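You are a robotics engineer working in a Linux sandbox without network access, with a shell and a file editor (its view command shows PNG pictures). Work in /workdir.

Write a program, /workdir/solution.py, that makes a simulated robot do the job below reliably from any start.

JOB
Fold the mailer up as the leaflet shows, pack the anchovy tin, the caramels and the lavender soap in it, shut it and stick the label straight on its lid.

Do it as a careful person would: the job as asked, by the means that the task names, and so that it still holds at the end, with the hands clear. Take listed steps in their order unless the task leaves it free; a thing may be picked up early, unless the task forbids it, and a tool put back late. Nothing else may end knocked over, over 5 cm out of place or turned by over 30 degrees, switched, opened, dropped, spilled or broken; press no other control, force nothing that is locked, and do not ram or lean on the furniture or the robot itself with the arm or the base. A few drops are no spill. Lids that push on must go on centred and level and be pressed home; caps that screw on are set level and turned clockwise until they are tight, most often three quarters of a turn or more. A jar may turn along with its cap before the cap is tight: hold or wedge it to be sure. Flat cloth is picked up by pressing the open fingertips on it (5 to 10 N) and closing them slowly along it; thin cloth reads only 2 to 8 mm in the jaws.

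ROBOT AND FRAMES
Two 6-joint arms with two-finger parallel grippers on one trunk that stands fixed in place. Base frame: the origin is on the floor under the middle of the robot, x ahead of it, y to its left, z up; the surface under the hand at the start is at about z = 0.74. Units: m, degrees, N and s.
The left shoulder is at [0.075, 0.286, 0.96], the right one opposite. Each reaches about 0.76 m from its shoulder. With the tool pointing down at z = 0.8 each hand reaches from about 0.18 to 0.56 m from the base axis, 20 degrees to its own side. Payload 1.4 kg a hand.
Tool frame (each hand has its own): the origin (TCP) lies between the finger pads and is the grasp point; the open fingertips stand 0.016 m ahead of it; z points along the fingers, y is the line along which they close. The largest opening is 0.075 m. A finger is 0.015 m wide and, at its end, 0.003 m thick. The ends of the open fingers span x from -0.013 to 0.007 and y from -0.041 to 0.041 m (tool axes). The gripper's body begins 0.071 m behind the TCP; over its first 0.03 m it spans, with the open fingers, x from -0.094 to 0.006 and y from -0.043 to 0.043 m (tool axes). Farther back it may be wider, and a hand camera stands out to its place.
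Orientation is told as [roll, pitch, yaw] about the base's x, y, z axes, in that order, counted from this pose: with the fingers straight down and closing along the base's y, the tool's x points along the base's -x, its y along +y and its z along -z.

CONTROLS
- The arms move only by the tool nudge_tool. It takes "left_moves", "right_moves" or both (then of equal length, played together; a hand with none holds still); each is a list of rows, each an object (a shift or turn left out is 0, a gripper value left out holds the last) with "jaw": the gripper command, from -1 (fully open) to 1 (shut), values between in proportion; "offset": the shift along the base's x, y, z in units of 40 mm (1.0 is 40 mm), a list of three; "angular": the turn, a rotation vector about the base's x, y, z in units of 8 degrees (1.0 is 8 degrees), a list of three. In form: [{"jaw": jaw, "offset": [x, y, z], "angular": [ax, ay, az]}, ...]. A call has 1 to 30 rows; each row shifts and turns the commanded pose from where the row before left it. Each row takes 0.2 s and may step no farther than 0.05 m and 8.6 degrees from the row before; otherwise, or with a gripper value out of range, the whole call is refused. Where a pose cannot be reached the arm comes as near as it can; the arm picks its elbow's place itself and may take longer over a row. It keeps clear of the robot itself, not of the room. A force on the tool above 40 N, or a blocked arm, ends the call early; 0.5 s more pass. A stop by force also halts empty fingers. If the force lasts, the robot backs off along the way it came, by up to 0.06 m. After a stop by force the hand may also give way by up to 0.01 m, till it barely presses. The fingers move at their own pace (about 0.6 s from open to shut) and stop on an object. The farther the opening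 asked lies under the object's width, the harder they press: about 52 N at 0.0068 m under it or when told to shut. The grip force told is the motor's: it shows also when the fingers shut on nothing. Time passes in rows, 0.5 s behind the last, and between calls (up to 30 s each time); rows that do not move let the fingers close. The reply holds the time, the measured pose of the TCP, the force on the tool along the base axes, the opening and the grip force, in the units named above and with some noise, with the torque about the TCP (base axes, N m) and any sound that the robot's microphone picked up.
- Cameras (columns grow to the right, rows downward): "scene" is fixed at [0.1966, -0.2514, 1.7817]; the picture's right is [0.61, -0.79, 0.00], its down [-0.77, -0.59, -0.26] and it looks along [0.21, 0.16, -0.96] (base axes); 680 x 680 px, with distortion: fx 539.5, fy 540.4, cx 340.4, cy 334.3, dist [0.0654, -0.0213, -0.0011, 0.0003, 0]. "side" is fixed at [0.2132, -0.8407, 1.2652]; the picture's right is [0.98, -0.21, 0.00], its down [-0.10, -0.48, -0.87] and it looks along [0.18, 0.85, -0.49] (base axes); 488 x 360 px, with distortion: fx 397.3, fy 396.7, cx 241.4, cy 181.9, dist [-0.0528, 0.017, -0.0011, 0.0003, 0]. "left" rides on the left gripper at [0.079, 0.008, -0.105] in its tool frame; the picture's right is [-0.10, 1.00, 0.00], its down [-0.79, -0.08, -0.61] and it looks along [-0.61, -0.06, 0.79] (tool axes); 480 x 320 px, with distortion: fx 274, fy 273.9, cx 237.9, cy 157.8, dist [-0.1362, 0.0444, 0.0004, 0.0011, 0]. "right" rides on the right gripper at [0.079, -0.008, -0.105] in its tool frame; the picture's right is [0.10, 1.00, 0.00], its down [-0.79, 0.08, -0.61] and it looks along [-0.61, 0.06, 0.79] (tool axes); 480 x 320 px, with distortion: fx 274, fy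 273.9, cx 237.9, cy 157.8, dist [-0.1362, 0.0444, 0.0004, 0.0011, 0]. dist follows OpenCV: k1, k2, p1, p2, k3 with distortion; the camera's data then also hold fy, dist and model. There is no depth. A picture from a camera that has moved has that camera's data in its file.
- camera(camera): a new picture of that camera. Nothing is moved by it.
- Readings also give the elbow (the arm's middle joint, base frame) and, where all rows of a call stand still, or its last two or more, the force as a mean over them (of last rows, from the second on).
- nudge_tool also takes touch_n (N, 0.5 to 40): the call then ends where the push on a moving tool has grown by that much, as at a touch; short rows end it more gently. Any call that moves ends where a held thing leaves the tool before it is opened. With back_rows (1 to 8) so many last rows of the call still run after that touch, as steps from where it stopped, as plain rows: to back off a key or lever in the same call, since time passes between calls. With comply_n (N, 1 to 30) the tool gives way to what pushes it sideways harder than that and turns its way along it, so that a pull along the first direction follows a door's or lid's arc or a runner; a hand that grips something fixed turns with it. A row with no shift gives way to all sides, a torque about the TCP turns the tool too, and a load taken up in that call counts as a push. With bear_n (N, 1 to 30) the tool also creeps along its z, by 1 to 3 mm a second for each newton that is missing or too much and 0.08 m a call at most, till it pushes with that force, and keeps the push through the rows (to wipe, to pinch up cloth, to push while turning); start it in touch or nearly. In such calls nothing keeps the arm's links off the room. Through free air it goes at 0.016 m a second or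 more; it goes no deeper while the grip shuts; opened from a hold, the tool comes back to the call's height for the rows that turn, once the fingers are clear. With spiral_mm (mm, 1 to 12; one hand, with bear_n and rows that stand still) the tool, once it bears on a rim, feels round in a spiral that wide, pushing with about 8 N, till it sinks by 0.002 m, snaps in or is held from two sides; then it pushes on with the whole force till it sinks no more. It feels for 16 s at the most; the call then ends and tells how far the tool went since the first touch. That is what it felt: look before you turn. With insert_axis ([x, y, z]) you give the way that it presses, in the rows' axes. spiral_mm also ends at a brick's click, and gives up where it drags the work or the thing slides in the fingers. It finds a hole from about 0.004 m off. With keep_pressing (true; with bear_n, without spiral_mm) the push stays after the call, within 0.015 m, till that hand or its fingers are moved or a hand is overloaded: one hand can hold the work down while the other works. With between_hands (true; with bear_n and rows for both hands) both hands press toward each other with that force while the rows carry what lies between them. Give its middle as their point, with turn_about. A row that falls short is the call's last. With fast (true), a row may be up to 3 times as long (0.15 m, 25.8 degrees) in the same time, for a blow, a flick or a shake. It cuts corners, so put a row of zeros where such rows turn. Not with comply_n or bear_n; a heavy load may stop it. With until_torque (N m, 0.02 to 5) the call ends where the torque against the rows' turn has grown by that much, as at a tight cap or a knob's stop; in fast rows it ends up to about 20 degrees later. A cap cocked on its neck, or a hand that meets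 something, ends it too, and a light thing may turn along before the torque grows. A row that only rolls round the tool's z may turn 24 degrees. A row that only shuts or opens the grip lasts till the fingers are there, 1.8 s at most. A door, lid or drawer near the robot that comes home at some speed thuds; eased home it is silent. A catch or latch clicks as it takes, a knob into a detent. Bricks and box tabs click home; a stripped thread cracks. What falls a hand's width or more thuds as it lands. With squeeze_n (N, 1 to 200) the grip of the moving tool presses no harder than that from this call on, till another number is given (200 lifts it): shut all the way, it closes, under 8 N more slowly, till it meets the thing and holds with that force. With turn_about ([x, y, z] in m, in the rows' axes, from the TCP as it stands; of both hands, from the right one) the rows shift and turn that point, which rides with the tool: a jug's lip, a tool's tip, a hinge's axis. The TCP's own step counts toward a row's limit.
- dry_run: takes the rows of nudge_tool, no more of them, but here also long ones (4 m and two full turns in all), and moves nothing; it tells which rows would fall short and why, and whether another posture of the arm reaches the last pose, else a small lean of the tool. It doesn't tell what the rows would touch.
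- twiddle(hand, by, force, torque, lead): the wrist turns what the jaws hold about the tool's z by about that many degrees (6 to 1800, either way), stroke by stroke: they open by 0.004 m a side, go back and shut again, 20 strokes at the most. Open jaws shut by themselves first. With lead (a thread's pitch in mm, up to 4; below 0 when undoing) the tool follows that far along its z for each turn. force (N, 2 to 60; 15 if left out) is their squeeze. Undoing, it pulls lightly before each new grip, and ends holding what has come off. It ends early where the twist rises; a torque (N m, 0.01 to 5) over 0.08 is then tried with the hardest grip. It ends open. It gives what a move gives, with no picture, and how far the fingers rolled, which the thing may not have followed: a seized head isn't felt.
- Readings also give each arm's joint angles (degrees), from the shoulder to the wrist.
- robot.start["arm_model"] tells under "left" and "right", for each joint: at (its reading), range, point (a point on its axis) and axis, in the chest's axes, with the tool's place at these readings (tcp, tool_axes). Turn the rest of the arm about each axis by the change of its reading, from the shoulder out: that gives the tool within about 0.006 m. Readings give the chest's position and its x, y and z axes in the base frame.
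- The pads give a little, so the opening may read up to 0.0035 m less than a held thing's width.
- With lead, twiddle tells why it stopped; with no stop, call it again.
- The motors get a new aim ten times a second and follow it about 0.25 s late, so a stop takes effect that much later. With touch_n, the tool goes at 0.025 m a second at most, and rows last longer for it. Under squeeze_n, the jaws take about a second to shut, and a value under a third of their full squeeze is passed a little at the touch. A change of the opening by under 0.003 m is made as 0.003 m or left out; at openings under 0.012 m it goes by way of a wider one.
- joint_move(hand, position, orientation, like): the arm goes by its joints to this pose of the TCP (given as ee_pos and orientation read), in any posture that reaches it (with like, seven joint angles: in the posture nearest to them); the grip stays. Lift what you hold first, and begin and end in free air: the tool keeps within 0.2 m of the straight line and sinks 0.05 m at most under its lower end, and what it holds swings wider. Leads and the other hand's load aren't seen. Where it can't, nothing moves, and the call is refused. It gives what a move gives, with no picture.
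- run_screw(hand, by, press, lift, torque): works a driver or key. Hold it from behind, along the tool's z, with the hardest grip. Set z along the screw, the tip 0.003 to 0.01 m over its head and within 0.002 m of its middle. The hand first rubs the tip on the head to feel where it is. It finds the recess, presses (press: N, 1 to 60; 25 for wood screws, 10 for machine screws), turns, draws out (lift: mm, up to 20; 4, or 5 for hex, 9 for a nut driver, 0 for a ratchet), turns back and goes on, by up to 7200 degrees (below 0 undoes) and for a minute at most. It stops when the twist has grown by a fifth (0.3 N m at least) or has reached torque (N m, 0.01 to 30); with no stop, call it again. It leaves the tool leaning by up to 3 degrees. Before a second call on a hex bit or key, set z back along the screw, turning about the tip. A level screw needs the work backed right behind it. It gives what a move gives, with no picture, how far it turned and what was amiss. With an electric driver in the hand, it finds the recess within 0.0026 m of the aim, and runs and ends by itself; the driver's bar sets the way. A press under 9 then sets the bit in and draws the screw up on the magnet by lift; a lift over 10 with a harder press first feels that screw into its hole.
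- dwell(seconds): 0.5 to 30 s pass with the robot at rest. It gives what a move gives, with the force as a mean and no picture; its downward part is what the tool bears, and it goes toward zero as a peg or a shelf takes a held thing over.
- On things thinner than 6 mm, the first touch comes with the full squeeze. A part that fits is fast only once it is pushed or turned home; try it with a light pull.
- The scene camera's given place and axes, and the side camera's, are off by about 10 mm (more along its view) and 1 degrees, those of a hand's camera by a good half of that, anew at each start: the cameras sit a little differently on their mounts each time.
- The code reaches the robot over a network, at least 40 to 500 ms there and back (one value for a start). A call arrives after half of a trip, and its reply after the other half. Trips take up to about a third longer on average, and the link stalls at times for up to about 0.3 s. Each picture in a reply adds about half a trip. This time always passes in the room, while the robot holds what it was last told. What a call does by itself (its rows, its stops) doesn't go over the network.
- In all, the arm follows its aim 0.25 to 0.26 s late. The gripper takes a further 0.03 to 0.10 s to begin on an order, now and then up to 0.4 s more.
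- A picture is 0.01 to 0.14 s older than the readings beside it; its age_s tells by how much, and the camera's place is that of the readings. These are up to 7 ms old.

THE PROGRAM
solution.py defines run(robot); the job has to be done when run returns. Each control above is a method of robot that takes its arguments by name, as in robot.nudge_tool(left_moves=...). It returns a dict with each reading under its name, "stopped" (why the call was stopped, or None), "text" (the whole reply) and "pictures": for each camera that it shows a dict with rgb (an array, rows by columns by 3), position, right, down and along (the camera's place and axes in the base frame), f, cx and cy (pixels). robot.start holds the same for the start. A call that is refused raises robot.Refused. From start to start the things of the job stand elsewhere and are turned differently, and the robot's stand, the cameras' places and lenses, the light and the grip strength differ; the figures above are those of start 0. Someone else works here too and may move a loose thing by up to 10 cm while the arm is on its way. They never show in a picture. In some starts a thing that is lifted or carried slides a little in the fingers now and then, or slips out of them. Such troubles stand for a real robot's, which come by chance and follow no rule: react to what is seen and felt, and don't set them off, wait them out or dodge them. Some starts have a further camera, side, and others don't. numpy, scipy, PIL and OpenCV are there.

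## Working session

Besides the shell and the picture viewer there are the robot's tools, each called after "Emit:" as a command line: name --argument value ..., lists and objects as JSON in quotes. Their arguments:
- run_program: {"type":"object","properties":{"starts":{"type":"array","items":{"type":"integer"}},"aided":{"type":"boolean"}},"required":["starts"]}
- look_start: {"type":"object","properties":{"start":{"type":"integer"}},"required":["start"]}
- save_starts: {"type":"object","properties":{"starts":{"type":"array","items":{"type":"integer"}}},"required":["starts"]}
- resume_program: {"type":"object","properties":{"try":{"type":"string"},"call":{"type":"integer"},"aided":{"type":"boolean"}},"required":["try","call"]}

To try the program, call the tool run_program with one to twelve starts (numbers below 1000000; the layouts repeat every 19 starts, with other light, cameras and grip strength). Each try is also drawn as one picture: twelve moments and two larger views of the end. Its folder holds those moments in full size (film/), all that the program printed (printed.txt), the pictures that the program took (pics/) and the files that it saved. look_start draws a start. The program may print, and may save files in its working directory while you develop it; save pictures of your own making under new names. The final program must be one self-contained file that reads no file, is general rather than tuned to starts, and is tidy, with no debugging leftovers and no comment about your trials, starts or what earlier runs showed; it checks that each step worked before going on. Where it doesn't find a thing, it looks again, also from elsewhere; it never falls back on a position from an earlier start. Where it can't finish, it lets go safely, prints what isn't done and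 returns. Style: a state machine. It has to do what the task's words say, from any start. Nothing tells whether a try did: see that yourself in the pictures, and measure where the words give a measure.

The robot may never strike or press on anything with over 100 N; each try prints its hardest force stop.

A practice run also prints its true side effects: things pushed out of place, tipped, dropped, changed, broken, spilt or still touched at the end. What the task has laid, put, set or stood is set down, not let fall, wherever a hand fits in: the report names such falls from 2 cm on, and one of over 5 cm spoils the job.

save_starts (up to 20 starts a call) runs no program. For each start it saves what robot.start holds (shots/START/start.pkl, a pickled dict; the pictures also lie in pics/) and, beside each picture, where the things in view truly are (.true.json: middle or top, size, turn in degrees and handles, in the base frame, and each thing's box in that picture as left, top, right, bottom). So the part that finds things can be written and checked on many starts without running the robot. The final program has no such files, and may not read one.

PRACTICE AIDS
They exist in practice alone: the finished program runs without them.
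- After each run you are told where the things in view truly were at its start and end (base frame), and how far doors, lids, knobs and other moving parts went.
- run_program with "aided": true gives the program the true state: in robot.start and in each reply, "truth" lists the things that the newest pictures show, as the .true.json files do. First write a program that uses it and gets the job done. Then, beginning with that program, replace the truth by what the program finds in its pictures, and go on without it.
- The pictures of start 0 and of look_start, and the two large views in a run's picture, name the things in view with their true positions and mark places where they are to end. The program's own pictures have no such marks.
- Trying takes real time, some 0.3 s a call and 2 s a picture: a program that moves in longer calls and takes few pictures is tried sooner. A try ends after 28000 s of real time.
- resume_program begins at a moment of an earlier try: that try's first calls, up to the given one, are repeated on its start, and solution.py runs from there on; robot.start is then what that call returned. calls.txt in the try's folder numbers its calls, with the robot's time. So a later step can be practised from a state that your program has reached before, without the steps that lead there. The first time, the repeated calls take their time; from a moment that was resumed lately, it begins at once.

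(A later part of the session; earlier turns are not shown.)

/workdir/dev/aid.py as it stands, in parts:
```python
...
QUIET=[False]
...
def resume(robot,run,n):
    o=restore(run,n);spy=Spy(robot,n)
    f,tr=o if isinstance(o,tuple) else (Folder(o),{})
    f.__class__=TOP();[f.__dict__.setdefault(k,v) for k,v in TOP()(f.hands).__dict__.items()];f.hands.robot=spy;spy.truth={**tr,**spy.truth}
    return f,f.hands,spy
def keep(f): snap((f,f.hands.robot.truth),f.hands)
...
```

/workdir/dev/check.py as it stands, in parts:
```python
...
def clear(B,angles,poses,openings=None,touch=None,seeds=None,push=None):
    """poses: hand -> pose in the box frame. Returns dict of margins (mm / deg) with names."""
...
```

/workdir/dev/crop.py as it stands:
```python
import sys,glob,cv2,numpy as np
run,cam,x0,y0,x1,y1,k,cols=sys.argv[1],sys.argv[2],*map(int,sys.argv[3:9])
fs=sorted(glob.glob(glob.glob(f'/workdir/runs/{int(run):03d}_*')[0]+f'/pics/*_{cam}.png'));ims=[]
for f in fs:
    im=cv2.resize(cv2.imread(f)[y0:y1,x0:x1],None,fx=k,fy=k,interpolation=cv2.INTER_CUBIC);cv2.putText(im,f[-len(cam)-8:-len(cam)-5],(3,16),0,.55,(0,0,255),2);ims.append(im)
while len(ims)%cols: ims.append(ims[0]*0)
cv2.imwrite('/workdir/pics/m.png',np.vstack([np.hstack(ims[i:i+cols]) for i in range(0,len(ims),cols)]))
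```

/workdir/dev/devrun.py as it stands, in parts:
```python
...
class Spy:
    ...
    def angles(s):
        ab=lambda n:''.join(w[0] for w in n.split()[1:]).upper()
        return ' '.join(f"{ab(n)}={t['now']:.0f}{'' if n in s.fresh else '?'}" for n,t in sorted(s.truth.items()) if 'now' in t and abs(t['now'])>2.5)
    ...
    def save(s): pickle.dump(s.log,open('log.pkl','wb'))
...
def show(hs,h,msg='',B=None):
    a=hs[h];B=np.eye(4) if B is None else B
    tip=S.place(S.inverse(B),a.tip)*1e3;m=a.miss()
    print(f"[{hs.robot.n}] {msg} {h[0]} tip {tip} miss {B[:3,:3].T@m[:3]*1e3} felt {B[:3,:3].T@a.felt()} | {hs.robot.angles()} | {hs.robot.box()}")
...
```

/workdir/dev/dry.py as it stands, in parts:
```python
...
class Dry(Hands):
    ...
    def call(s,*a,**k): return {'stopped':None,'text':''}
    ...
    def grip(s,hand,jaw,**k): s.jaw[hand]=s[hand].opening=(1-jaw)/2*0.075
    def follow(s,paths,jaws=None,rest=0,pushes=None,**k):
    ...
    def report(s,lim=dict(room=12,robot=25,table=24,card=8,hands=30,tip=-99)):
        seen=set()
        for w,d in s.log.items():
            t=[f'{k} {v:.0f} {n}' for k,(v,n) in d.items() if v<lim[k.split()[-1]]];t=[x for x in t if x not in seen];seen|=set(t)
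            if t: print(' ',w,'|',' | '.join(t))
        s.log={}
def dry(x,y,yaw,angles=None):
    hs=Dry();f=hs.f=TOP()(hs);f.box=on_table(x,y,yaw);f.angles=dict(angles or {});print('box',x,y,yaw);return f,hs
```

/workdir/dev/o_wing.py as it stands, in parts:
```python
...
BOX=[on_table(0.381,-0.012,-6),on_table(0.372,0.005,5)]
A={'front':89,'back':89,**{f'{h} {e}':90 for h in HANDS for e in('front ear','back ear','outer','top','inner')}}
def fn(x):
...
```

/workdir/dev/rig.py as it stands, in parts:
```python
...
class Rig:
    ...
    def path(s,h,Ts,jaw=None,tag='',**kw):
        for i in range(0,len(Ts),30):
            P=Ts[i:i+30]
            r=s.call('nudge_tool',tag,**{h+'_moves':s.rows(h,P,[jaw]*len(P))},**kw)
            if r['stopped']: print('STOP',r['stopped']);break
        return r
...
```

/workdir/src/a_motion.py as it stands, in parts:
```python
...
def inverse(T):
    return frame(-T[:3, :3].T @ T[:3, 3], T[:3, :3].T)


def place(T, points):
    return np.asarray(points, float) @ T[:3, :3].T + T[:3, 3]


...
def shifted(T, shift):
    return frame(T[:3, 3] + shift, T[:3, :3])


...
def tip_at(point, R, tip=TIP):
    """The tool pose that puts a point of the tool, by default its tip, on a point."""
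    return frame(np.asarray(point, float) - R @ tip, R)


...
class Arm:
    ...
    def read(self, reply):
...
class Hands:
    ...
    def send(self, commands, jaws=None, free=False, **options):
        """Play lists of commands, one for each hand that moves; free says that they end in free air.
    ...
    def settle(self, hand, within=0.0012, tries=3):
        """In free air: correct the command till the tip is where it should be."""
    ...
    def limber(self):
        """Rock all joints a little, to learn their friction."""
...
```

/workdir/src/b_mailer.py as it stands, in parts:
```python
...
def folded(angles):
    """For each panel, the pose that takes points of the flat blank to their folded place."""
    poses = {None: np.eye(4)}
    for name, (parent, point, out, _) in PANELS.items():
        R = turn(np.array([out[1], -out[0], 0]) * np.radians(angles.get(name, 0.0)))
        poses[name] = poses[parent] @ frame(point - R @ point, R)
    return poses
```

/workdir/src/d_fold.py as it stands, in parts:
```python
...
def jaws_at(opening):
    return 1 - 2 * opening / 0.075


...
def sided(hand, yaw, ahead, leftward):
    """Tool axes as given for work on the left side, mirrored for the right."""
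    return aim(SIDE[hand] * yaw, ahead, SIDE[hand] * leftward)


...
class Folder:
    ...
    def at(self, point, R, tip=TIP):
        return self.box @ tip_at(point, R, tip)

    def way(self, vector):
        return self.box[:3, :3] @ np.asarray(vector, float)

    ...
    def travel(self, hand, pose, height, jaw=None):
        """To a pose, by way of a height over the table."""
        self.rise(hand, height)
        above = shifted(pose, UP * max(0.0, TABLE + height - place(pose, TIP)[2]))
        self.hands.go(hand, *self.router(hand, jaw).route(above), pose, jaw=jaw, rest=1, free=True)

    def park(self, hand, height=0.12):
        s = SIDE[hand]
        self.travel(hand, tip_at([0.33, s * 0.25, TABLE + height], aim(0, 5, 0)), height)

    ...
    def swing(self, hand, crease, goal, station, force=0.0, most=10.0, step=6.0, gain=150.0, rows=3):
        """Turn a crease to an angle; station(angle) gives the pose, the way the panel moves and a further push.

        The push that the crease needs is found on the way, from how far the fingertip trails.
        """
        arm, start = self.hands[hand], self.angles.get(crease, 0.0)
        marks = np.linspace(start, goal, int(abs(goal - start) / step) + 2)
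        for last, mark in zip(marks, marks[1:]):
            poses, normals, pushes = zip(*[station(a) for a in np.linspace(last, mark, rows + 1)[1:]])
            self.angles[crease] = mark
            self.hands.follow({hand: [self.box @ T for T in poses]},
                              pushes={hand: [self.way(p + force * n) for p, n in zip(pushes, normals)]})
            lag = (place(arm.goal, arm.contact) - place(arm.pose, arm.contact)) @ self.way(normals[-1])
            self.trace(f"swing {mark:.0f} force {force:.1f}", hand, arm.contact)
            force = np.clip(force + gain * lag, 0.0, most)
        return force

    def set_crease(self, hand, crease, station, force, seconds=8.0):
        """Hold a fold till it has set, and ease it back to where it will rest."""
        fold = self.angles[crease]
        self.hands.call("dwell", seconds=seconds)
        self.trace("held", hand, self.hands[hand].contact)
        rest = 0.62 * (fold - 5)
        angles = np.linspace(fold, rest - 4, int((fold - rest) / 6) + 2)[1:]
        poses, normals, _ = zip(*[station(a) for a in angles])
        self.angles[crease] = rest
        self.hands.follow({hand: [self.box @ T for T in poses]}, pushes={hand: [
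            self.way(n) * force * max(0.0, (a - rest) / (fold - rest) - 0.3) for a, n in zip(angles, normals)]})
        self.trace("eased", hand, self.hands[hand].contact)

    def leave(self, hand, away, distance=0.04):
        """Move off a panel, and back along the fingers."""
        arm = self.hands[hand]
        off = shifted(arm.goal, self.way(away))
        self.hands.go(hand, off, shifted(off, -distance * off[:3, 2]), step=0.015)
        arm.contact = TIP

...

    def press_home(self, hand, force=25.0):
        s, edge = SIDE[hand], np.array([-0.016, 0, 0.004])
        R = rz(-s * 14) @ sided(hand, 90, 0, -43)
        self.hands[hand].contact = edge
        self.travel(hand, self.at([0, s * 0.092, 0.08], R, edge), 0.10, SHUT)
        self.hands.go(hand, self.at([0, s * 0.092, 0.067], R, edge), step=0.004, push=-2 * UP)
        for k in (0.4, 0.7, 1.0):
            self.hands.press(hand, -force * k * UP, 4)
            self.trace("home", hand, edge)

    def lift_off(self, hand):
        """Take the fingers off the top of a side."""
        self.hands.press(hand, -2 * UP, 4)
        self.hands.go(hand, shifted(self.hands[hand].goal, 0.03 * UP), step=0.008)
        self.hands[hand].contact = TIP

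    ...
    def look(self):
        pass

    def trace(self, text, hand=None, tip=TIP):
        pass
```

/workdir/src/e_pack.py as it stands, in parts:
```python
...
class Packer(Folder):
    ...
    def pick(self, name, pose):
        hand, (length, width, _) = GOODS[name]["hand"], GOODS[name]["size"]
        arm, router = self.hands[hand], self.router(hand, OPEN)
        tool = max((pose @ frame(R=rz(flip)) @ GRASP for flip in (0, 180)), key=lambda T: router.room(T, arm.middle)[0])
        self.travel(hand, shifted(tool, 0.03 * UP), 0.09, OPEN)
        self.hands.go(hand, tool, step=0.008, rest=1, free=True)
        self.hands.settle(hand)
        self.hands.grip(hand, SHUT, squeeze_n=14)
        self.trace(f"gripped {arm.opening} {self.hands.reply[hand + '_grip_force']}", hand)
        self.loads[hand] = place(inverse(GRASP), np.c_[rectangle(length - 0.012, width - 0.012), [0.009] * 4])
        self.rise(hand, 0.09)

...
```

```bash
cd /workdir; cat > src/f_lid.py <<'E'


# ---------------------------------------------------------------- the lid

class Closer(Packer):
    """The moves that shut the mailer."""

    def fold_wing(self, hand, fold):
        s, wing, helper = SIDE[hand], hand + " wing", OTHER[hand]
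        swings = [(48, -6, -32), (46, -2, -31), (40, 39, -30)]

        def station(a):
            T = folded({**self.angles, wing: a})[wing]
            R = sided(hand, *[np.interp(a, [0, 75, 155], k) for k in zip(*swings)])
            return tip_at(place(T, [0.176, s * 0.129, -0.005]), R), T[:3, 2], np.zeros(3)

        self.park(hand)
        self.press_home(helper, 18, -0.015)
        start = self.box @ station(self.angles.get(wing, 0.0) - 18)[0]
        self.travel(hand, shifted(start, self.way([0, 0.04 * s, 0.01])), 0.12, SHUT)
        self.hands.go(hand, start, step=0.012, rest=1, free=True)
        force = self.swing(hand, wing, fold, station, 1.0, most=3, step=10, gain=80)
        self.set_crease(hand, wing, station, min(force, 1.5))
        self.leave(hand, -0.012 * station(self.angles[wing])[1], 0.06)
        self.lift_off(helper)

    @staticmethod
    def across(tilt):
        """Axes of the right tool with its jaws across the lid's edge."""
        return aim(0, tilt, 0) @ DOWN @ aim(-90, 0, 28)

    def crease_tuck(self):
        """Pinch the tuck flap from above and turn it forward about its crease."""
        def pinched(lid, tuck, depth=0.248):
            self.angles.update(lid=lid, tuck=tuck)
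            T = folded(self.angles)["tuck"]
            return self.at(place(T, [depth, 0.015, CARD / 2]), self.across(self.angles["back"] - 90 + lid + tuck))

        lid = self.angles.get("lid", 0.0)
        self.park("left")
        self.travel("right", pinched(lid, 0, 0.305), 0.25, jaws_at(0.04))
        self.hands.go("right", pinched(lid, 0), step=0.012, rest=1, free=True)
        self.hands.grip("right", SHUT, squeeze_n=25)
        self.trace(f"pinched {self.hands['right'].opening}", "right")
        stops = np.linspace((lid, 0), (-10, 88), 16)[1:]
        for part in np.split(stops, 3):
            self.hands.follow({"right": [pinched(*a) for a in part]}, pushes={"right": -3 * UP})
            self.trace("bent", "right")
        self.hands.call("dwell", seconds=8)
        self.trace("held", "right")
        self.hands.follow({"right": [pinched(*a) for a in np.linspace((-10, 88), (0, 50), 8)[1:]]})
        self.hands.grip("right", jaws_at(0.03), squeeze_n=200)
        self.hands.go("right", pinched(0, 50, 0.305), step=0.015)

    def fork(self, stops):
        """Lead the open right fingertips along stops.

        A stop holds the lid's angle, each tip's place (mm) along the lid from the tuck's crease and into the lid,
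        and the push (N) in the same two ways.
        """
        def station(stop):
            T = folded({**self.angles, "lid": stop[0]})["lid"]
            lead, trail = place(T, [[0.2368 + u / 1000, 0.015, CARD / 2 + n / 1000] for u, n in (stop[1:3], stop[3:5])])
            R = self.across(np.degrees(np.arctan2(trail[2] - lead[2], trail[0] - lead[0])))
            return (self.at((lead + trail) / 2, R), jaws_at(np.linalg.norm(lead - trail)),
                    self.way(T[:3, :3] @ [stop[5], 0, stop[6]]))

        if len(stops) == 1:
            return station(stops[0])
        for last, stop in zip(stops, stops[1:]):
            poses, jaws, pushes = zip(*[station(k) for k in np.linspace(last, stop, 5)[1:]])
            self.angles["lid"] = stop[0]
            self.hands.follow({"right": poses}, {"right": jaws}, pushes={"right": pushes}, squeeze_n=20)
            self.trace(f"forked {stop[:5]} {self.hands['right'].opening} {self.hands.reply['right_grip_force']}", "right")

    def fold_tuck(self):
        lid = self.angles["lid"]
        stops = [[lid, 42, 24, 42, -14, 0, 0], [lid, 28, 28, 28, -13, -0.5, 0], [lid, 14, 36, 14, -12, -2.5, 0],
                 [lid, -2, 39, -2, -10, -3.5, 0], [lid, -18, 35, -18, -6, -3.5, 0], [lid, -28, 26, -28, -3, -2.5, 0]]
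        first, jaw, _ = self.fork(stops[:1])
        self.travel("right", first, 0.24, jaw)
        self.fork(stops)
        self.angles["tuck"] = 135.0

    def shut_lid(self):
        self.fork([[self.angles["lid"], -28, 26, -28, -3, -2.5, 0], [15, -22, 25, -30, -2, -1.5, 1], [35, -17, 24, -30, -2, -1, 1.5],
                   [50, -16, 23, -30, -2, -1, 2], [62, -15, 23, -30, -2, -1, 2], [72, -13, 24, -30, -2, -1, 2.5],
                   [75, 10, 16, -30, -2, 0, 3], [82, 20, 3, -30, -2, 0, 3], [91, 24, -2, -30, -2, 0, 5]])
E
python3 - <<'E'
s=open('/workdir/src/d_fold.py').read()
s=s.replace("def press_home(self, hand, force=25.0):","def press_home(self, hand, force=25.0, x=0.0):").replace("self.at([0, s * 0.092, 0.08], R, edge)","self.at([x, s * 0.092, 0.08], R, edge)").replace("self.at([0, s * 0.092, 0.067], R, edge)","self.at([x, s * 0.092, 0.067], R, edge)")
open('/workdir/src/d_fold.py','w').write(s)
E
cat > dev/t17.py <<'E'
from dry import *
A={'front':89,'back':89,**{f'{h} {e}':90 for h in HANDS for e in('front ear','back ear','outer','top','inner')}}
for pose in ((0.38,-0.011,-7),(0.378,0,4)):
    f,hs=dry(*pose,A)
    f.fold_wing('left',155);f.fold_wing('right',155);hs.report()
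    f.crease_tuck();f.fold_tuck();hs.report();f.shut_lid();hs.report()
E
cd dev; python3 t17.py
```

```text
box 0.38 -0.011 -7
  fold_wing:20/travel | l room 10 j3
  fold_wing:21 | l room 11 j3
  fold_wing:22/swing | l card 6 finger/left wing | r card 6 finger/right wing
  fold_wing:23/set_crease | l card -6 finger/left wing | r card -6 finger/right wingTraceback (most recent call last):
  File "/workdir/dev/t17.py", line 6, in <module>
    f.crease_tuck();f.fold_tuck();hs.report();f.shut_lid();hs.report()
    ~~~~~~~~~~~~~^^
  File "/workdir/src/f_lid.py", line 41, in crease_tuck
    self.travel("right", pinched(lid, 0, 0.305), 0.25, jaws_at(0.04))
    ~~~~~~~~~~~^^^^^^^^^^^^^^^^^^^^^^^^^^^^^^^^^^^^^^^^^^^^^^^^^^^^^^
  File "/workdir/src/d_fold.py", line 71, in travel
    self.hands.go(hand, *self.router(hand, jaw).route(above), pose, jaw=jaw, rest=1, free=True)
                         ~~~~~~~~~~~~~~~~~~~~~~~~~~~~^^^^^^^
  File "/workdir/src/c_room.py", line 108, in route
    raise Trouble(f"the {self.arm.name} hand has no room at {np.round(goal[:3, 3], 3)}")
sol.Trouble: the right hand has no room at [ 0.4 -0.   1. ]
```

```bash
cd /workdir; python3 - <<'E'
s=open('/workdir/src/f_lid.py').read()
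s=s.replace('''        self.travel("right", pinched(lid, 0, 0.305), 0.25, jaws_at(0.04))
''','''        self.travel("right", shifted(pinched(lid, 0, 0.255), self.way(-0.115 * LEFT)), 0.15, jaws_at(0.04))
''')
s=s.replace("stops = [[lid, 42, 24, 42, -14, 0, 0], [lid, 28, 28, 28, -13, -0.5, 0], [lid, 14, 36, 14, -12, -2.5, 0],","stops = [[lid, 40, 23, 52, -12, 0, 0], [lid, 28, 28, 38, -12, -0.5, 0], [lid, 14, 36, 22, -12, -2.5, 0],")
s=s.replace("[lid, -2, 39, -2, -10, -3.5, 0]","[lid, -2, 39, 2, -10, -3.5, 0]")
s=s.replace('self.travel("right", first, 0.24, jaw)','self.travel("right", first, 0.2, jaw)')
open('/workdir/src/f_lid.py','w').write(s)
E
cd dev; python3 t17.py
```

```text
box 0.38 -0.011 -7
  fold_wing:20/travel | l room 10 j3
  fold_wing:21 | l room 11 j3
  fold_wing:22/swing | l card 6 finger/left wing | r card 6 finger/right wing
  fold_wing:23/set_crease | l card -6 finger/left wing | r card -6 finger/right wingTraceback (most recent call last):
  File "/workdir/dev/t17.py", line 6, in <module>
    f.crease_tuck();f.fold_tuck();hs.report();f.shut_lid();hs.report()
                    ~~~~~~~~~~~^^
  File "/workdir/src/f_lid.py", line 81, in fold_tuck
    self.travel("right", first, 0.2, jaw)
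    ~~~~~~~~~~~^^^^^^^^^^^^^^^^^^^^^^^^^^
  File "/workdir/src/d_fold.py", line 71, in travel
    self.hands.go(hand, *self.router(hand, jaw).route(above), pose, jaw=jaw, rest=1, free=True)
                         ~~~~~~~~~~~~~~~~~~~~~~~~~~~~^^^^^^^
  File "/workdir/src/c_room.py", line 108, in route
    raise Trouble(f"the {self.arm.name} hand has no room at {np.round(goal[:3, 3], 3)}")
sol.Trouble: the right hand has no room at [ 0.4 -0.   1. ]
```

```bash
cd /workdir/dev; cat > t18.py <<'E'
from dry import *
A={'front':89,'back':89,**{f'{h} {e}':90 for h in HANDS for e in('front ear','back ear','outer','top','inner','wing')},'lid':0,'tuck':50}
for pose in ((0.38,-0.011,-7),(0.378,0,4)):
    f,hs=dry(*pose,A)
    for st in ([0,40,23,52,-12,0,0],[0,36,23,52,-12,0,0],[0,28,28,38,-12,0,0],[0,14,36,22,-12,0,0],[0,-2,39,2,-10,0,0]):
        T,j,_=f.fork([st]);print(st,place(inverse(f.box)@T,TIP)*1e3,clear(f.box,A,{'right':inverse(f.box)@T},{'right':(1-j)*.0375}))
E
python3 t18.py
```

```text
box 0.38 -0.011 -7
[0, 40, 23, 52, -12, 0, 0] [ 57.4  15.  225.3] {'r room': (np.float64(-6.977034032149887), 'j5'), 'r robot': (np.float64(163.66693573228946), np.str_('elbow')), 'r table': (np.float64(231.94757362941127), np.str_('finger')), 'r card': (np.float64(11.923283572137567), 'tip/tuck')}
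[0, 36, 23, 52, -12, 0, 0] [ 57.4  15.  223.3] {'r room': (np.float64(-6.167881518523047), 'j5'), 'r robot': (np.float64(163.13340495059526), np.str_('elbow')), 'r table': (np.float64(226.11266845480705), np.str_('finger')), 'r card': (np.float64(8.683255254727243), 'tip/tuck')}
[0, 28, 28, 38, -12, 0, 0] [ 54.7  15.  212.3] {'r room': (np.float64(-7.669935776243507), 'j5'), 'r robot': (np.float64(164.29028287648873), np.str_('elbow')), 'r table': (np.float64(221.2985073898885), np.str_('finger')), 'r card': (np.float64(-0.3332717969866091), 'tip/tuck')}
[0, 14, 36, 22, -12, 0, 0] [ 50.4  15.  197.4] {'r room': (np.float64(-8.272137464409655), 'j5'), 'r robot': (np.float64(164.89671566718206), np.str_('elbow')), 'r table': (np.float64(208.47585783324902), np.str_('finger')), 'r card': (np.float64(-4.3938535120070235), 'tip/tuck')}
[0, -2, 39, 2, -10, 0, 0] [ 47.6  15.  179.4] {'r room': (np.float64(-8.576454225673205), 'j5'), 'r robot': (np.float64(165.65908917864868), np.str_('elbow')), 'r table': (np.float64(193.4585012611875), np.str_('finger')), 'r card': (np.float64(-2.1733525477116475), 'finger/tuck')}
box 0.378 0 4
[0, 40, 23, 52, -12, 0, 0] [ 57.4  15.  225.3] {'r room': (np.float64(2.6722775847480396), 'j5'), 'r robot': (np.float64(164.64508585959086), np.str_('elbow')), 'r table': (np.float64(231.9459323974628), np.str_('finger')), 'r card': (np.float64(11.927312238285804), 'tip/tuck')}
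[0, 36, 23, 52, -12, 0, 0] [ 57.4  15.  223.3] {'r room': (np.float64(3.216607096507593), 'j5'), 'r robot': (np.float64(164.23875249027375), np.str_('elbow')), 'r table': (np.float64(226.11103343492368), np.str_('finger')), 'r card': (np.float64(8.68898448923339), 'tip/tuck')}
[0, 28, 28, 38, -12, 0, 0] [ 54.7  15.  212.3] {'r room': (np.float64(2.2318577661127024), 'j5'), 'r robot': (np.float64(165.19987255513345), np.str_('elbow')), 'r table': (np.float64(221.29585918242205), np.str_('finger')), 'r card': (np.float64(-0.33187720342419974), 'tip/tuck')}
[0, 14, 36, 22, -12, 0, 0] [ 50.4  15.  197.4] {'r room': (np.float64(1.8753515406889516), 'j5'), 'r robot': (np.float64(165.74817614594738), np.str_('elbow')), 'r table': (np.float64(208.4716541081178), np.str_('finger')), 'r card': (np.float64(-4.3924648381141465), 'tip/tuck')}
[0, -2, 39, 2, -10, 0, 0] [ 47.6  15.  179.4] {'r room': (np.float64(1.7592413797307427), 'j5'), 'r robot': (np.float64(166.41452549860807), np.str_('elbow')), 'r table': (np.float64(193.45198017256544), np.str_('finger')), 'r card': (np.float64(-2.1776252514456496), 'finger/tuck')}
```

```bash
cd /workdir; sed -i 's/@ DOWN @ aim(-90, 0, 28)/@ DOWN @ aim(90, 0, 28)/' src/f_lid.py; cd dev; python3 t17.py; cd ..; cat > solution.py <<'E'
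import sys; sys.path.insert(0,'/workdir/dev')
from aid import *
def run(robot):
    QUIET[0]=False
    f,hs,spy=resume(robot,58,589)
    try:
        f.fold_wing('left',155);f.look();QUIET[0]=True
        f.fold_wing('right',155);f.park('left');f.park('right');f.look();keep(f)
        f.crease_tuck();f.look();keep(f)
        f.fold_tuck();f.look();keep(f)
    except Trouble as e: print('TROUBLE',e)
    finally: spy.save()
E
```

```text
box 0.38 -0.011 -7
  fold_wing:20/travel | l room 10 j3
  fold_wing:21 | l room 11 j3
  fold_wing:22/swing | l card 6 finger/left wing | r card 6 finger/right wing
  fold_wing:23/set_crease | l card -6 finger/left wing | r card -6 finger/right wing
  crease_tuck:47 | r card -6 finger/tuck
  crease_tuck:51 | r card -7 finger/tuck
  fold_tuck:82/fork | r card -10 finger/tuck
  shut_lid:86/fork | r card 2 finger/tuck
box 0.378 0 4
  fold_wing:22/swing | l card 6 finger/left wing | r card 6 finger/right wing
  fold_wing:23/set_crease | l card -6 finger/left wing | r card -6 finger/right wing
  crease_tuck:47 | r card -6 finger/tuck
  crease_tuck:51 | r card -7 finger/tuck
  fold_tuck:82/fork | r card -10 finger/tuck
  shut_lid:86/fork | r card 2 finger/tuck
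```

Emit:
resume_program --try "runs/058_start5" --call 589 --aided true

```text
start 5: the program ran to its end; ended at 1212 s after 102 calls; force stops 0; side effects: gp box lid is still touched; gp box flap is still touched; picture: runs/059_start5/film.png
truly, at the start (base frame, m): mailer middle [0.387, -0.059, 0.741], turned -102.0 degrees; anchovy tin middle [0.393, 0.273, 0.749], turned -74.0 degrees; mailer inside top [0.391, -0.06, 0.743], turned -102.0 degrees; caramels middle [0.613, 0.199, 0.749], turned 107.0 degrees; lavender soap middle [0.326, -0.37, 0.749], turned 77.0 degrees; label middle [0.448, -0.416, 0.815], turned -95.0 degrees; mailer left front ear middle [0.326, 0.078, 0.741], turned to -0.0 degrees (shut 90.0, open 0.0); mailer front wall middle [0.299, -0.04, 0.741], turned to 0.0 degrees (shut 90.0, open 0.0); mailer left outer wall middle [0.415, 0.068, 0.741], turned to -0.0 degrees (shut 90.0, open 0.0); mailer right front ear middle [0.274, -0.159, 0.741], turned to -0.0 degrees (shut 90.0, open 0.0); mailer left wall top middle [0.422, 0.102, 0.741], turned to 0.0 degrees (shut 90.0, open 0.0); mailer right outer wall middle [0.359, -0.186, 0.741], turned to -0.0 degrees (shut 90.0, open 0.0); mailer right wall top middle [0.352, -0.22, 0.741], turned to 0.0 degrees (shut 90.0, open 0.0); mailer left inner wall middle [0.429, 0.135, 0.741], turned to 0.0 degrees (shut 90.0, open 0.0); mailer right inner wall middle [0.345, -0.254, 0.741], turned to 0.0 degrees (shut 90.0, open 0.0); mailer right back ear middle [0.448, -0.197, 0.741], turned to 0.0 degrees (shut 90.0, open 0.0)
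truly, at the end (base frame, m): mailer middle [0.397, -0.007, 0.742], turned -94.0 degrees; anchovy tin middle [0.406, 0.046, 0.752], turned -4.0 degrees; mailer inside top [0.401, -0.008, 0.743], turned -94.0 degrees; caramels middle [0.401, -0.064, 0.752], turned 178.0 degrees; lavender soap middle [0.395, -0.014, 0.752], turned 177.0 degrees; label middle [0.448, -0.416, 0.815], turned -95.0 degrees; mailer tuck flap middle [0.408, -0.008, 0.894], turned to 122.7 degrees (shut 90.0, open 0.0); mailer lid middle [0.441, -0.01, 0.86], turned to 15.0 degrees (shut 90.0, open 0.0); mailer left lid wing middle [0.447, 0.1, 0.86], turned to 2.5 degrees (shut 90.0, open 0.0); mailer right lid wing middle [0.413, -0.096, 0.855], turned to 88.4 degrees (shut 90.0, open 0.0); mailer left wall top middle [0.403, 0.088, 0.804], turned to 93.0 degrees (shut 90.0, open 0.0); mailer back wall middle [0.456, -0.011, 0.773], turned to 90.0 degrees (shut 90.0, open 0.0); mailer right wall top middle [0.391, -0.102, 0.804], turned to 92.3 degrees (shut 90.0, open 0.0); mailer left inner wall middle [0.403, 0.084, 0.773], turned to 86.4 degrees (shut 90.0, open 0.0); mailer left outer wall middle [0.403, 0.091, 0.773], turned to 89.6 degrees (shut 90.0, open 0.0); mailer front wall middle [0.338, -0.004, 0.773], turned to 89.5 degrees (shut 90.0, open 0.0)
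truly, parts that move: mailer left front ear turns from 90 (shut) to 0 (open) degrees: -0 at the start, -0 to 90 on the way, 89.5 at the end; mailer front wall turns from 90 (shut) to 0 (open) degrees: 0 at the start, 0 to 89.5 on the way, 89.5 at the end; mailer left outer wall turns from 90 (shut) to 0 (open) degrees: -0 at the start, -0 to 90.4 on the way, 89.6 at the end; mailer right front ear turns from 90 (shut) to 0 (open) degrees: -0 at the start, -0 to -0 on the way, -0 at the end; mailer left wall top turns from 90 (shut) to 0 (open) degrees: 0 at the start, 0 to 94.1 on the way, 93 at the end; mailer right outer wall turns from 90 (shut) to 0 (open) degrees: -0 at the start, -0 to 90.4 on the way, 89.6 at the end; mailer right wall top turns from 90 (shut) to 0 (open) degrees: 0 at the start, 0 to 93.1 on the way, 92.3 at the end; mailer left inner wall turns from 90 (shut) to 0 (open) degrees: 0 at the start, 0 to 98.6 on the way, 86.4 at the end
 -2.4 -25.7] felt [ 1.5 -4.  -4.5] | LLW=3 L=16 | 
[616] swing 155 force 0.0 l [ 62.4  58.3 149.7] miss [-25.2  -5.7 -31. ] felt [ 4.8 -7.6 -8. ] | L=14 | 
[619] held l [ 63.7  58.6 150.3] miss [-26.5  -6.1 -31.5] felt [ 2.9 -6.1 -6.6] | FW=90 L=13 | 
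[620] eased l [ 33.7  93.1 122.6] miss [-14.6   1.5  -3.5] felt [-2.7  0.7 -0.4] | LLW=7 L=12 | 
[625] see  | BW=91 FW=90 LBE=89 LFE=90 LIW=86 LLW=3 LOW=90 LWT=93 L=4 RBE=90 RFE=90 RIW=87 ROW=90 RWT=92 | 370 -7 741 y-2 t0
[631] home l [-15.6  92.7  63.3] miss [ 0.6 -0.7  3.7] felt [-0.6  0.4 -6.7] |  | 
[632] home l [-16.   93.1  62.1] miss [ 1.  -1.1  4.9] felt [ -0.7   0.5 -11.7] |  | 
[633] home l [-16.1  93.5  60.9] miss [ 1.1 -1.5  6.1] felt [ -0.8   0.6 -16.8] | LWT=94 | 
[655] held r [ 35.3 -50.4 112.4] miss [-4.8 -2.2  4. ] felt [-5.8 -6.5  8.8] | FW=89 RLW=148 | 
[665] see  | BW=89 FW=89 LBE=89 LFE=90 LIW=86 LOW=90 LWT=93 RBE=90 RFE=90 RIW=87 RLW=88 ROW=90 RWT=92 | 
--- snapshot at call 665
[671] pinched 0.0024 r [ 57.   24.2 193.6] miss [ 1.7 -9.2 -3.2] felt [-0.9 -2.8  0.2] |  | 
[672] bent r [ 51.1  22.4 191.4] miss [10.4 -7.4 -2.3] felt [ 2.1 -1.1 -3.6] | FW=91 L=5 TF=21 | 370 -7 743 y-2 t1
[673] bent r [ 61.5  23.7 184.9] miss [ 3.8 -8.7  0.4] felt [-0.8 -2.1 -1.3] | FW=90 TF=53 | 371 -6 748 y-2 t6
[674] bent r [ 73.5  26.5 171.4] miss [ -2.7 -11.5   8.2] felt [-0.4 -1.3 -5.1] | TF=86 | 371 -4 752 y-3 t11
[677] held r [ 72.6  26.2 171.5] miss [ -1.8 -11.2   8.1] felt [ 1.  -0.7 -6.5] | L=3 TF=87 | 371 -4 751 y-3 t9
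[682] see  | BW=90 FW=90 LBE=89 LFE=90 LIW=86 LOW=90 LWT=93 L=3 RBE=90 RFE=90 RIW=87 RLW=88 ROW=90 RWT=92 TF=45 | 397 -7 741 y-4 t0
--- snapshot at call 682
[685] forked [3.4, 28, 28, 38, -12] 0.0404 0.1 r [ 52.7  18.6 206.3] miss [-10.1  -3.6   5.2] felt [-3.8 -2.8  3.7] | FW=89 L=4 TF=47 | 
[686] forked [3.4, 14, 36, 22, -12] 0.0492 0.1 r [ 50.8  19.5 191.5] miss [-11.3  -4.5   4.8] felt [-3.  -2.3  0.9] | BW=91 L=10 TF=58 | 
[687] forked [3.4, -2, 39, 2, -10] 0.0492 0.0 r [ 47.1  19.5 184. ] miss [-9.1 -4.5 -5.8] felt [-0.9 -0.7 -5.2] | FW=90 L=12 TF=75 | 
[688] forked [3.4, -18, 35, -18, -6] 0.0406 0.8 r [ 43.3  19.5 177.8] miss [ -4.2  -4.5 -17.6] felt [  1.3   1.5 -11.5] | BW=90 TF=87 | 
[689] forked [3.4, -28, 26, -28, -3] 0.0292 1.4 r [ 37.   19.3 170.1] miss [  5.6  -4.3 -19.7] felt [  2.3   1.6 -12.1] | L=15 TF=120 | 397 -7 742 y-4 t0
[691] see  | BW=90 FW=90 LBE=89 LFE=90 LIW=86 LOW=90 LWT=93 L=15 RBE=90 RFE=90 RIW=87 RLW=88 ROW=90 RWT=92 TF=122 | 
--- snapshot at call 691
```

```bash
cd /workdir; head -24 runs/059_start5/printed.txt | cut -c1-200; python3 dev/crop.py 59 side 130 10 370 250 1 5 2>/dev/null; python3 - <<'E'
import cv2
a=cv2.imread('/workdir/pics/m.png');cv2.imwrite('/workdir/pics/m.png',cv2.resize(a,None,fx=1.3,fy=1.3,interpolation=cv2.INTER_CUBIC))
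E
```

```text
[595] home r [-19.1 -92.2  63.9] miss [4.1 0.2 3.1] felt [ 0.5 -0.5 -6.9] | BW=89 FW=89 LBE=89 LFE=90 LIW=86 LOW=90 LWT=93 RBE=90 RFE=90 RIW=87 ROW=90 RWT=92 | 380 -12 741 y-7 t0
[596] home r [-19.2 -92.4  62.9] miss [4.2 0.4 4.1] felt [  0.3  -0.6 -12.2] | RWT=93 | 380 -11 741 y-7 t0
[597] home r [-19.3 -92.5  62.4] miss [4.3 0.5 4.6] felt [  0.3  -0.7 -17.4] |  | 
[601] swing 11 force 1.0 l [ 58.1 127.7 120.9] miss [ 0.8  1.8 -2.5] felt [-0.6  0.  -0.4] | BW=90 LLW=5 L=3 | 
[602] swing 21 force 0.9 l [ 54.2 127.3 120.5] miss [-2.2  1.3 -2. ] felt [-0.8 -0.4 -0.7] | LLW=7 L=4 | 
[603] swing 30 force 1.0 l [ 50.7 127.4 120.2] miss [-5.5 -0.8 -1.6] felt [-1.1 -1.5 -1.5] | LLW=9 | 
[604] swing 40 force 1.4 l [ 45.5 125.1 121.4] miss [-6.6 -1.6 -2.7] felt [-1.7 -2.  -1.5] | LLW=12 L=6 | 379 -11 741 y-7 t0
[605] swing 49 force 1.9 l [ 41.6 122.3 121.7] miss [-8.4 -2.9 -2.8] felt [-2.  -3.2 -2. ] | LLW=14 L=8 | 
[606] swing 59 force 2.5 l [ 37.6 115.9 123.8] miss [-9.3 -1.5 -4.9] felt [-2.1 -3.5 -1.9] | L=10 | 377 -10 741 y-6 t0
[607] swing 69 force 3.0 l [ 35.9 108.2 125. ] miss [-11.6   0.4  -6. ] felt [-2.1 -3.5 -1.6] | LLW=12 L=11 | 376 -10 741 y-5 t0
[608] swing 78 force 3.0 l [ 32.9  99.7 127.4] miss [-11.7   2.5  -8.4] felt [-1.9 -2.9 -1.5] | LLW=6 L=12 | 373 -8 741 y-3 t0
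[609] swing 88 force 3.0 l [ 31.4  92.4 129.9] miss [-12.1   3.1 -10.9] felt [-0.9 -3.5 -2.6] | LLW=4 | 372 -8 741 y-3 t0
[610] swing 97 force 2.8 l [ 31.3  83.1 132.8] miss [-12.8   5.4 -13.7] felt [-0.2 -2.9 -2.8] | LLW=8 L=14 | 
[611] swing 107 force 2.2 l [ 36.5  77.6 135.5] miss [-17.6   3.9 -16.5] felt [ 0.1 -3.1 -3.3] | BW=91 LLW=7 | 
[612] swing 117 force 1.5 l [ 39.6  73.7 137.4] miss [-19.1   1.  -18.4] felt [ 0.3 -3.3 -3.6] | LLW=6 | 
[613] swing 126 force 0.8 l [ 43.7  72.3 139.3] miss [-20.4  -4.1 -20.3] felt [ 1.5 -5.2 -5.3] |  | 
[614] swing 136 force 0.1 l [ 50.3  69.3 143.9] miss [-23.3  -7.  -25. ] felt [ 2.4 -6.4 -6.7] | LLW=4 L=13 | 
[615] swing 145 force 0.0 l [ 53.1  59.4 144.6] miss [-21.4  -2.4 -25.7] felt [ 1.5 -4.  -4.5] | LLW=3 L=16 | 
[616] swing 155 force 0.0 l [ 62.4  58.3 149.7] miss [-25.2  -5.7 -31. ] felt [ 4.8 -7.6 -8. ] | L=14 | 
[619] held l [ 63.7  58.6 150.3] miss [-26.5  -6.1 -31.5] felt [ 2.9 -6.1 -6.6] | FW=90 L=13 | 
[620] eased l [ 33.7  93.1 122.6] miss [-14.6   1.5  -3.5] felt [-2.7  0.7 -0.4] | LLW=7 L=12 | 
[625] see  | BW=91 FW=90 LBE=89 LFE=90 LIW=86 LLW=3 LOW=90 LWT=93 L=4 RBE=90 RFE=90 RIW=87 ROW=90 RWT=92 | 370 -7 741 y-2 t0
[631] home l [-15.6  92.7  63.3] miss [ 0.6 -0.7  3.7] felt [-0.6  0.4 -6.7] |  | 
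[632] home l [-16.   93.1  62.1] miss [ 1.  -1.1  4.9] felt [ -0.7   0.5 -11.7] |  | 
```

View /workdir/pics/m.png

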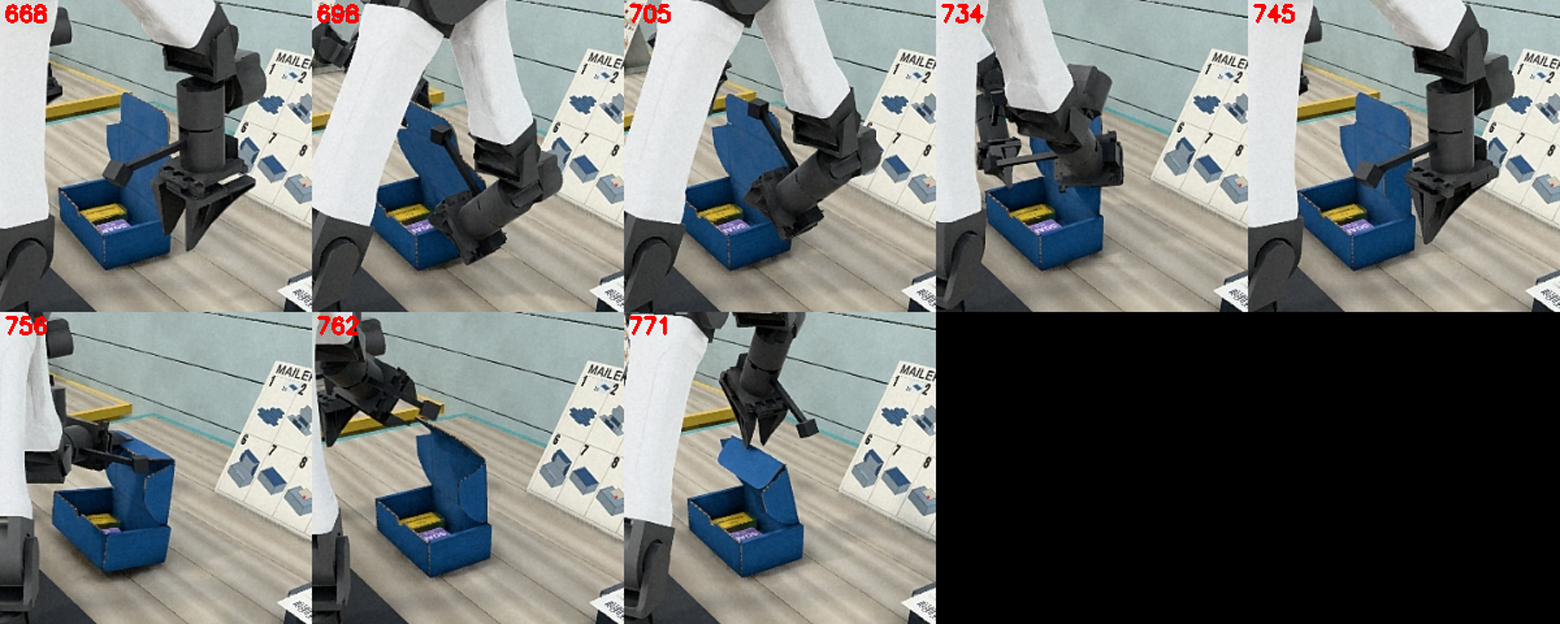

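```bash
cd /workdir; python3 - <<'E'
s=open('/workdir/src/d_fold.py').read()
old=s[s.index("            self.hands.follow({hand: [self.box @ T for T in poses]},\n                              pushes={hand: [self.way(p + force * n)"):s.index("    def set_crease")]
new='''            for _ in range(3):
                self.hands.follow({hand: [self.box @ T for T in poses]},
                                  pushes={hand: [self.way(p + force * n) for p, n in zip(pushes, normals)]})
                lag = (place(arm.goal, arm.contact) - place(arm.pose, arm.contact)) @ self.way(normals[-1])
                self.trace(f"swing {mark:.0f} force {force:.1f}", hand, arm.contact)
                spent, force = force >= most, np.clip(force + gain * lag, 0.0, most)
                if lag < 0.006 or spent or not gain:
                    break
                poses, normals, pushes = poses[-1:] * 2, normals[-1:] * 2, pushes[-1:] * 2
        return force

'''
s=s.replace(old,new)
open('/workdir/src/d_fold.py','w').write(s)
s=open('/workdir/src/f_lid.py').read()
s=s.replace('''            T = folded({**self.angles, wing: a})[wing]
''','''            T = folded({**self.angles, wing: a, "lid": lid + np.interp(a, [0, 18, 45, 90, 155], [0, 11, 8, 2, -5])})[wing]
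''').replace('''        swings = [(48, -6, -32), (46, -2, -31), (40, 39, -30)]
''','''        swings, lid = [(48, -6, -32), (46, -2, -31), (40, 39, -30)], self.angles.get("lid", 0.0)
''').replace('''        force = self.swing(hand, wing, fold, station, 1.0, most=3, step=10, gain=80)''','''        self.hands.settle(hand)
        force = self.swing(hand, wing, fold, station, 2.0, most=4.5, step=10, gain=100)''')
s=s.replace("(-10, 88)","(lid + 4, 76)").replace("(0, 50), 8)","(lid, 43), 8)").replace("pinched(0, 50, 0.305)","pinched(lid, 43, 0.305)")
s=s.replace('''        self.hands.grip("right", SHUT, squeeze_n=25)''','''        self.hands.settle("right")
        self.hands.grip("right", SHUT, squeeze_n=25)''').replace('''        self.fork(stops)
''','''        self.hands.settle("right")
        self.fork(stops)
''')
open('/workdir/src/f_lid.py','w').write(s)
E
cat > solution.py <<'E'
import sys; sys.path.insert(0,'/workdir/dev')
from aid import *
def run(robot):
    QUIET[0]=False
    f,hs,spy=resume(robot,58,589)
    try:
        for h in HANDS:
            a=hs[h];print(h,'lead',np.degrees(a.lead).T);show(hs,h,'before');q=a.q.copy()
            C=a.command;hs.call('joint_move',hand=h,position=C[:3,3].tolist(),orientation=Rotation.from_matrix(C[:3,:3]@DOWN).as_euler('xyz',degrees=True).tolist(),like=hs.reply[h+'_joint angles'])
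            print(np.degrees(a.q-q),hs.reply['text'][-200:]);hs.send({h:[C]*3});print(np.degrees(a.q-q))
        hs.limber();hs.limber()
        for h in HANDS: print(h,'lead',np.degrees(hs[h].lead).T)
        f.fold_wing('left',155);f.look();QUIET[0]=True
        f.fold_wing('right',155);f.park('left');f.park('right');f.look();keep(f)
        f.crease_tuck();f.look();keep(f)
        f.fold_tuck();f.look();keep(f)
    except Trouble as e: print('TROUBLE',e)
    finally: spy.save()
E
```

```text
(no output)
```

Emit:
resume_program --try "runs/058_start5" --call 589 --aided true

```text
start 5: the program ran to its end; ended at 1242 s after 125 calls; force stops 0; side effects: gp box lid is still touched; picture: runs/060_start5/film.png
truly, at the start (base frame, m): mailer middle [0.387, -0.059, 0.741], turned -102.0 degrees; anchovy tin middle [0.393, 0.273, 0.749], turned -74.0 degrees; mailer inside top [0.391, -0.06, 0.743], turned -102.0 degrees; caramels middle [0.613, 0.199, 0.749], turned 107.0 degrees; lavender soap middle [0.326, -0.37, 0.749], turned 77.0 degrees; label middle [0.448, -0.416, 0.815], turned -95.0 degrees; mailer left front ear middle [0.326, 0.078, 0.741], turned to -0.0 degrees (shut 90.0, open 0.0); mailer front wall middle [0.299, -0.04, 0.741], turned to 0.0 degrees (shut 90.0, open 0.0); mailer left outer wall middle [0.415, 0.068, 0.741], turned to -0.0 degrees (shut 90.0, open 0.0); mailer right front ear middle [0.274, -0.159, 0.741], turned to -0.0 degrees (shut 90.0, open 0.0); mailer left wall top middle [0.422, 0.102, 0.741], turned to 0.0 degrees (shut 90.0, open 0.0); mailer right outer wall middle [0.359, -0.186, 0.741], turned to -0.0 degrees (shut 90.0, open 0.0); mailer right wall top middle [0.352, -0.22, 0.741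], turned to 0.0 degrees (shut 90.0, open 0.0); mailer left inner wall middle [0.429, 0.135, 0.741], turned to 0.0 degrees (shut 90.0, open 0.0); mailer right inner wall middle [0.345, -0.254, 0.741], turned to 0.0 degrees (shut 90.0, open 0.0); mailer right back ear middle [0.448, -0.197, 0.741], turned to 0.0 degrees (shut 90.0, open 0.0)
truly, at the end (base frame, m): mailer middle [0.428, 0.005, 0.741], turned -97.0 degrees; anchovy tin middle [0.438, 0.058, 0.752], turned -8.0 degrees; mailer inside top [0.432, 0.004, 0.743], turned -97.0 degrees; caramels middle [0.426, -0.052, 0.752], turned 175.0 degrees; lavender soap middle [0.423, -0.002, 0.752], turned 174.0 degrees; label middle [0.448, -0.416, 0.815], turned -95.0 degrees; mailer tuck flap middle [0.438, 0.003, 0.933], turned to 41.4 degrees (shut 90.0, open 0.0); mailer lid middle [0.473, -0.001, 0.861], turned to 11.1 degrees (shut 90.0, open 0.0); mailer left lid wing middle [0.461, 0.088, 0.856], turned to 91.6 degrees (shut 90.0, open 0.0); mailer right lid wing middle [0.44, -0.094, 0.857], turned to 66.6 degrees (shut 90.0, open 0.0); mailer left wall top middle [0.439, 0.099, 0.804], turned to 93.0 degrees (shut 90.0, open 0.0); mailer back wall middle [0.486, -0.003, 0.773], turned to 91.2 degrees (shut 90.0, open 0.0); mailer right wall top middle [0.416, -0.09, 0.804], turned to 92.3 degrees (shut 90.0, open 0.0); mailer left inner wall middle [0.439, 0.095, 0.773], turned to 86.4 degrees (shut 90.0, open 0.0); mailer left outer wall middle [0.44, 0.102, 0.773], turned to 89.6 degrees (shut 90.0, open 0.0); mailer front wall middle [0.369, 0.012, 0.773], turned to 89.5 degrees (shut 90.0, open 0.0)
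truly, parts that move: mailer left front ear turns from 90 (shut) to 0 (open) degrees: -0 at the start, -0 to -0 on the way, -0 at the end; mailer front wall turns from 90 (shut) to 0 (open) degrees: 0 at the start, 0 to 89.5 on the way, 89.5 at the end; mailer left outer wall turns from 90 (shut) to 0 (open) degrees: -0 at the start, -0 to 90.4 on the way, 89.6 at the end; mailer right front ear turns from 90 (shut) to 0 (open) degrees: -0 at the start, -0 to -0 on the way, -0 at the end; mailer left wall top turns from 90 (shut) to 0 (open) degrees: 0 at the start, 0 to 93.6 on the way, 93 at the end; mailer right outer wall turns from 90 (shut) to 0 (open) degrees: -0 at the start, -0 to 90.4 on the way, 89.6 at the end; mailer right wall top turns from 90 (shut) to 0 (open) degrees: 0 at the start, 0 to 93.2 on the way, 92.3 at the end; mailer left inner wall turns from 90 (shut) to 0 (open) degrees: 0 at the start, 0 to 86.4 on the way, 86.4 at the end
133 L=-3 | 
[629] swing 145 force 1.6 l [ 39.4  60.7 123.6] miss [-3.9 -3.8 -2.9] felt [ 2.4 -3.  -1.1] | LLW=141 L=-4 | 
[630] swing 155 force 1.6 l [ 44.9  54.1 124.4] miss [-2.9 -1.5 -3.9] felt [ 2.9 -2.4 -1.1] | LLW=152 L=-6 | 
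[633] held l [ 46.8  52.9 126.3] miss [-4.8 -0.3 -5.8] felt [ 1.8 -1.5 -0.8] | FW=90 LLW=154 | 
[634] eased l [ 19.9  95.  113.7] miss [-2.7 -0.4  3.8] felt [-1.3  0.7  0.9] | BW=89 LLW=92 | 
[639] see  | BW=89 FW=90 LBE=89 LFE=90 LIW=86 LLW=92 LOW=90 LWT=93 RBE=90 RFE=90 RIW=87 ROW=90 RWT=92 | 
[645] home l [-15.1  92.4  63.2] miss [ 0.1 -0.4  3.8] felt [-0.4  0.4 -6.5] |  | 
[646] home l [-15.2  92.6  62. ] miss [ 0.2 -0.6  5. ] felt [ -0.5   0.5 -11.6] |  | 
[647] home l [-15.4  92.8  60.7] miss [ 0.4 -0.8  6.3] felt [ -0.7   0.7 -16.7] | LWT=94 | 
[672] held r [ 46.8 -52.7 121.5] miss [-2.9  0.1 -0.5] felt [-1.  -1.6  2.5] | BW=91 L=-5 RLW=154 | 
[682] see  | BW=89 FW=90 LBE=89 LFE=90 LIW=86 LLW=92 LOW=90 LWT=93 RBE=90 RFE=90 RIW=87 RLW=66 ROW=90 RWT=92 | 
--- snapshot at call 682
[691] pinched 0.0024 r [ 66.6  17.1 191.8] miss [-1.6 -2.1 -1.5] felt [-0.1 -0.2  0.3] |  | 
[692] bent r [ 43.5  14.2 189.6] miss [13.8  0.8 -0.2] felt [ 3.5  1.1 -5.3] | BW=90 L=6 TF=15 | 378 -12 741 y-6 t0
[693] bent r [ 41.6  15.5 184.7] miss [ 9.  -0.5  1.5] felt [ 3.2  0.8 -3.1] | L=5 TF=44 | 379 -12 742 y-6 t0
[694] bent r [ 40.9  17.3 175.4] miss [ 4.7 -2.3  6.2] felt [ 1.2 -0.4 -2.3] | TF=72 | 380 -12 741 y-6 t0
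[697] held r [ 40.9  17.  175.2] miss [ 4.8 -2.   6.3] felt [ 1.5 -0.3 -3. ] |  | 
[702] see  | BW=90 FW=90 LBE=89 LFE=90 LIW=86 LLW=92 LOW=90 LWT=93 RBE=90 RFE=90 RIW=87 RLW=67 ROW=90 RWT=92 TF=35 | 428 5 741 y-7 t0
--- snapshot at call 702
[708] forked [1.2, 28, 28, 38, -12] 0.0404 0.2 r [ 55.4  25.  232.5] miss [ -7.5 -10.  -20.5] felt [ 1.3  1.  -4.8] | TF=37 | 
[709] forked [1.2, 14, 36, 22, -12] 0.0492 0.0 r [ 51.5  24.2 213.6] miss [ -7.2  -9.2 -16.7] felt [ 1.   0.8 -6.1] | L=3 TF=43 | 
[710] forked [1.2, -2, 39, 2, -10] 0.0492 0.2 r [ 51.7  25.3 197.3] miss [ -9.6 -10.3 -18.4] felt [ 0.8  0.9 -7.2] | L=6 TF=51 | 
[711] forked [1.2, -18, 35, -18, -6] 0.04 0.0 r [ 57.5  25.5 181. ] miss [-15.  -10.5 -20.1] felt [-0.2  0.7 -6.7] | BW=91 L=10 TF=42 | 
[712] forked [1.2, -28, 26, -28, -3] 0.029 0.3 r [ 49.2  25.  177.7] miss [ -3.5 -10.  -26.7] felt [ 1.6  1.3 -9.5] | L=11 TF=41 | 
[714] see  | BW=91 FW=90 LBE=89 LFE=90 LIW=86 LLW=92 LOW=90 LWT=93 L=11 RBE=90 RFE=90 RIW=87 RLW=67 ROW=90 RWT=92 TF=41 | 
--- snapshot at call 714
```

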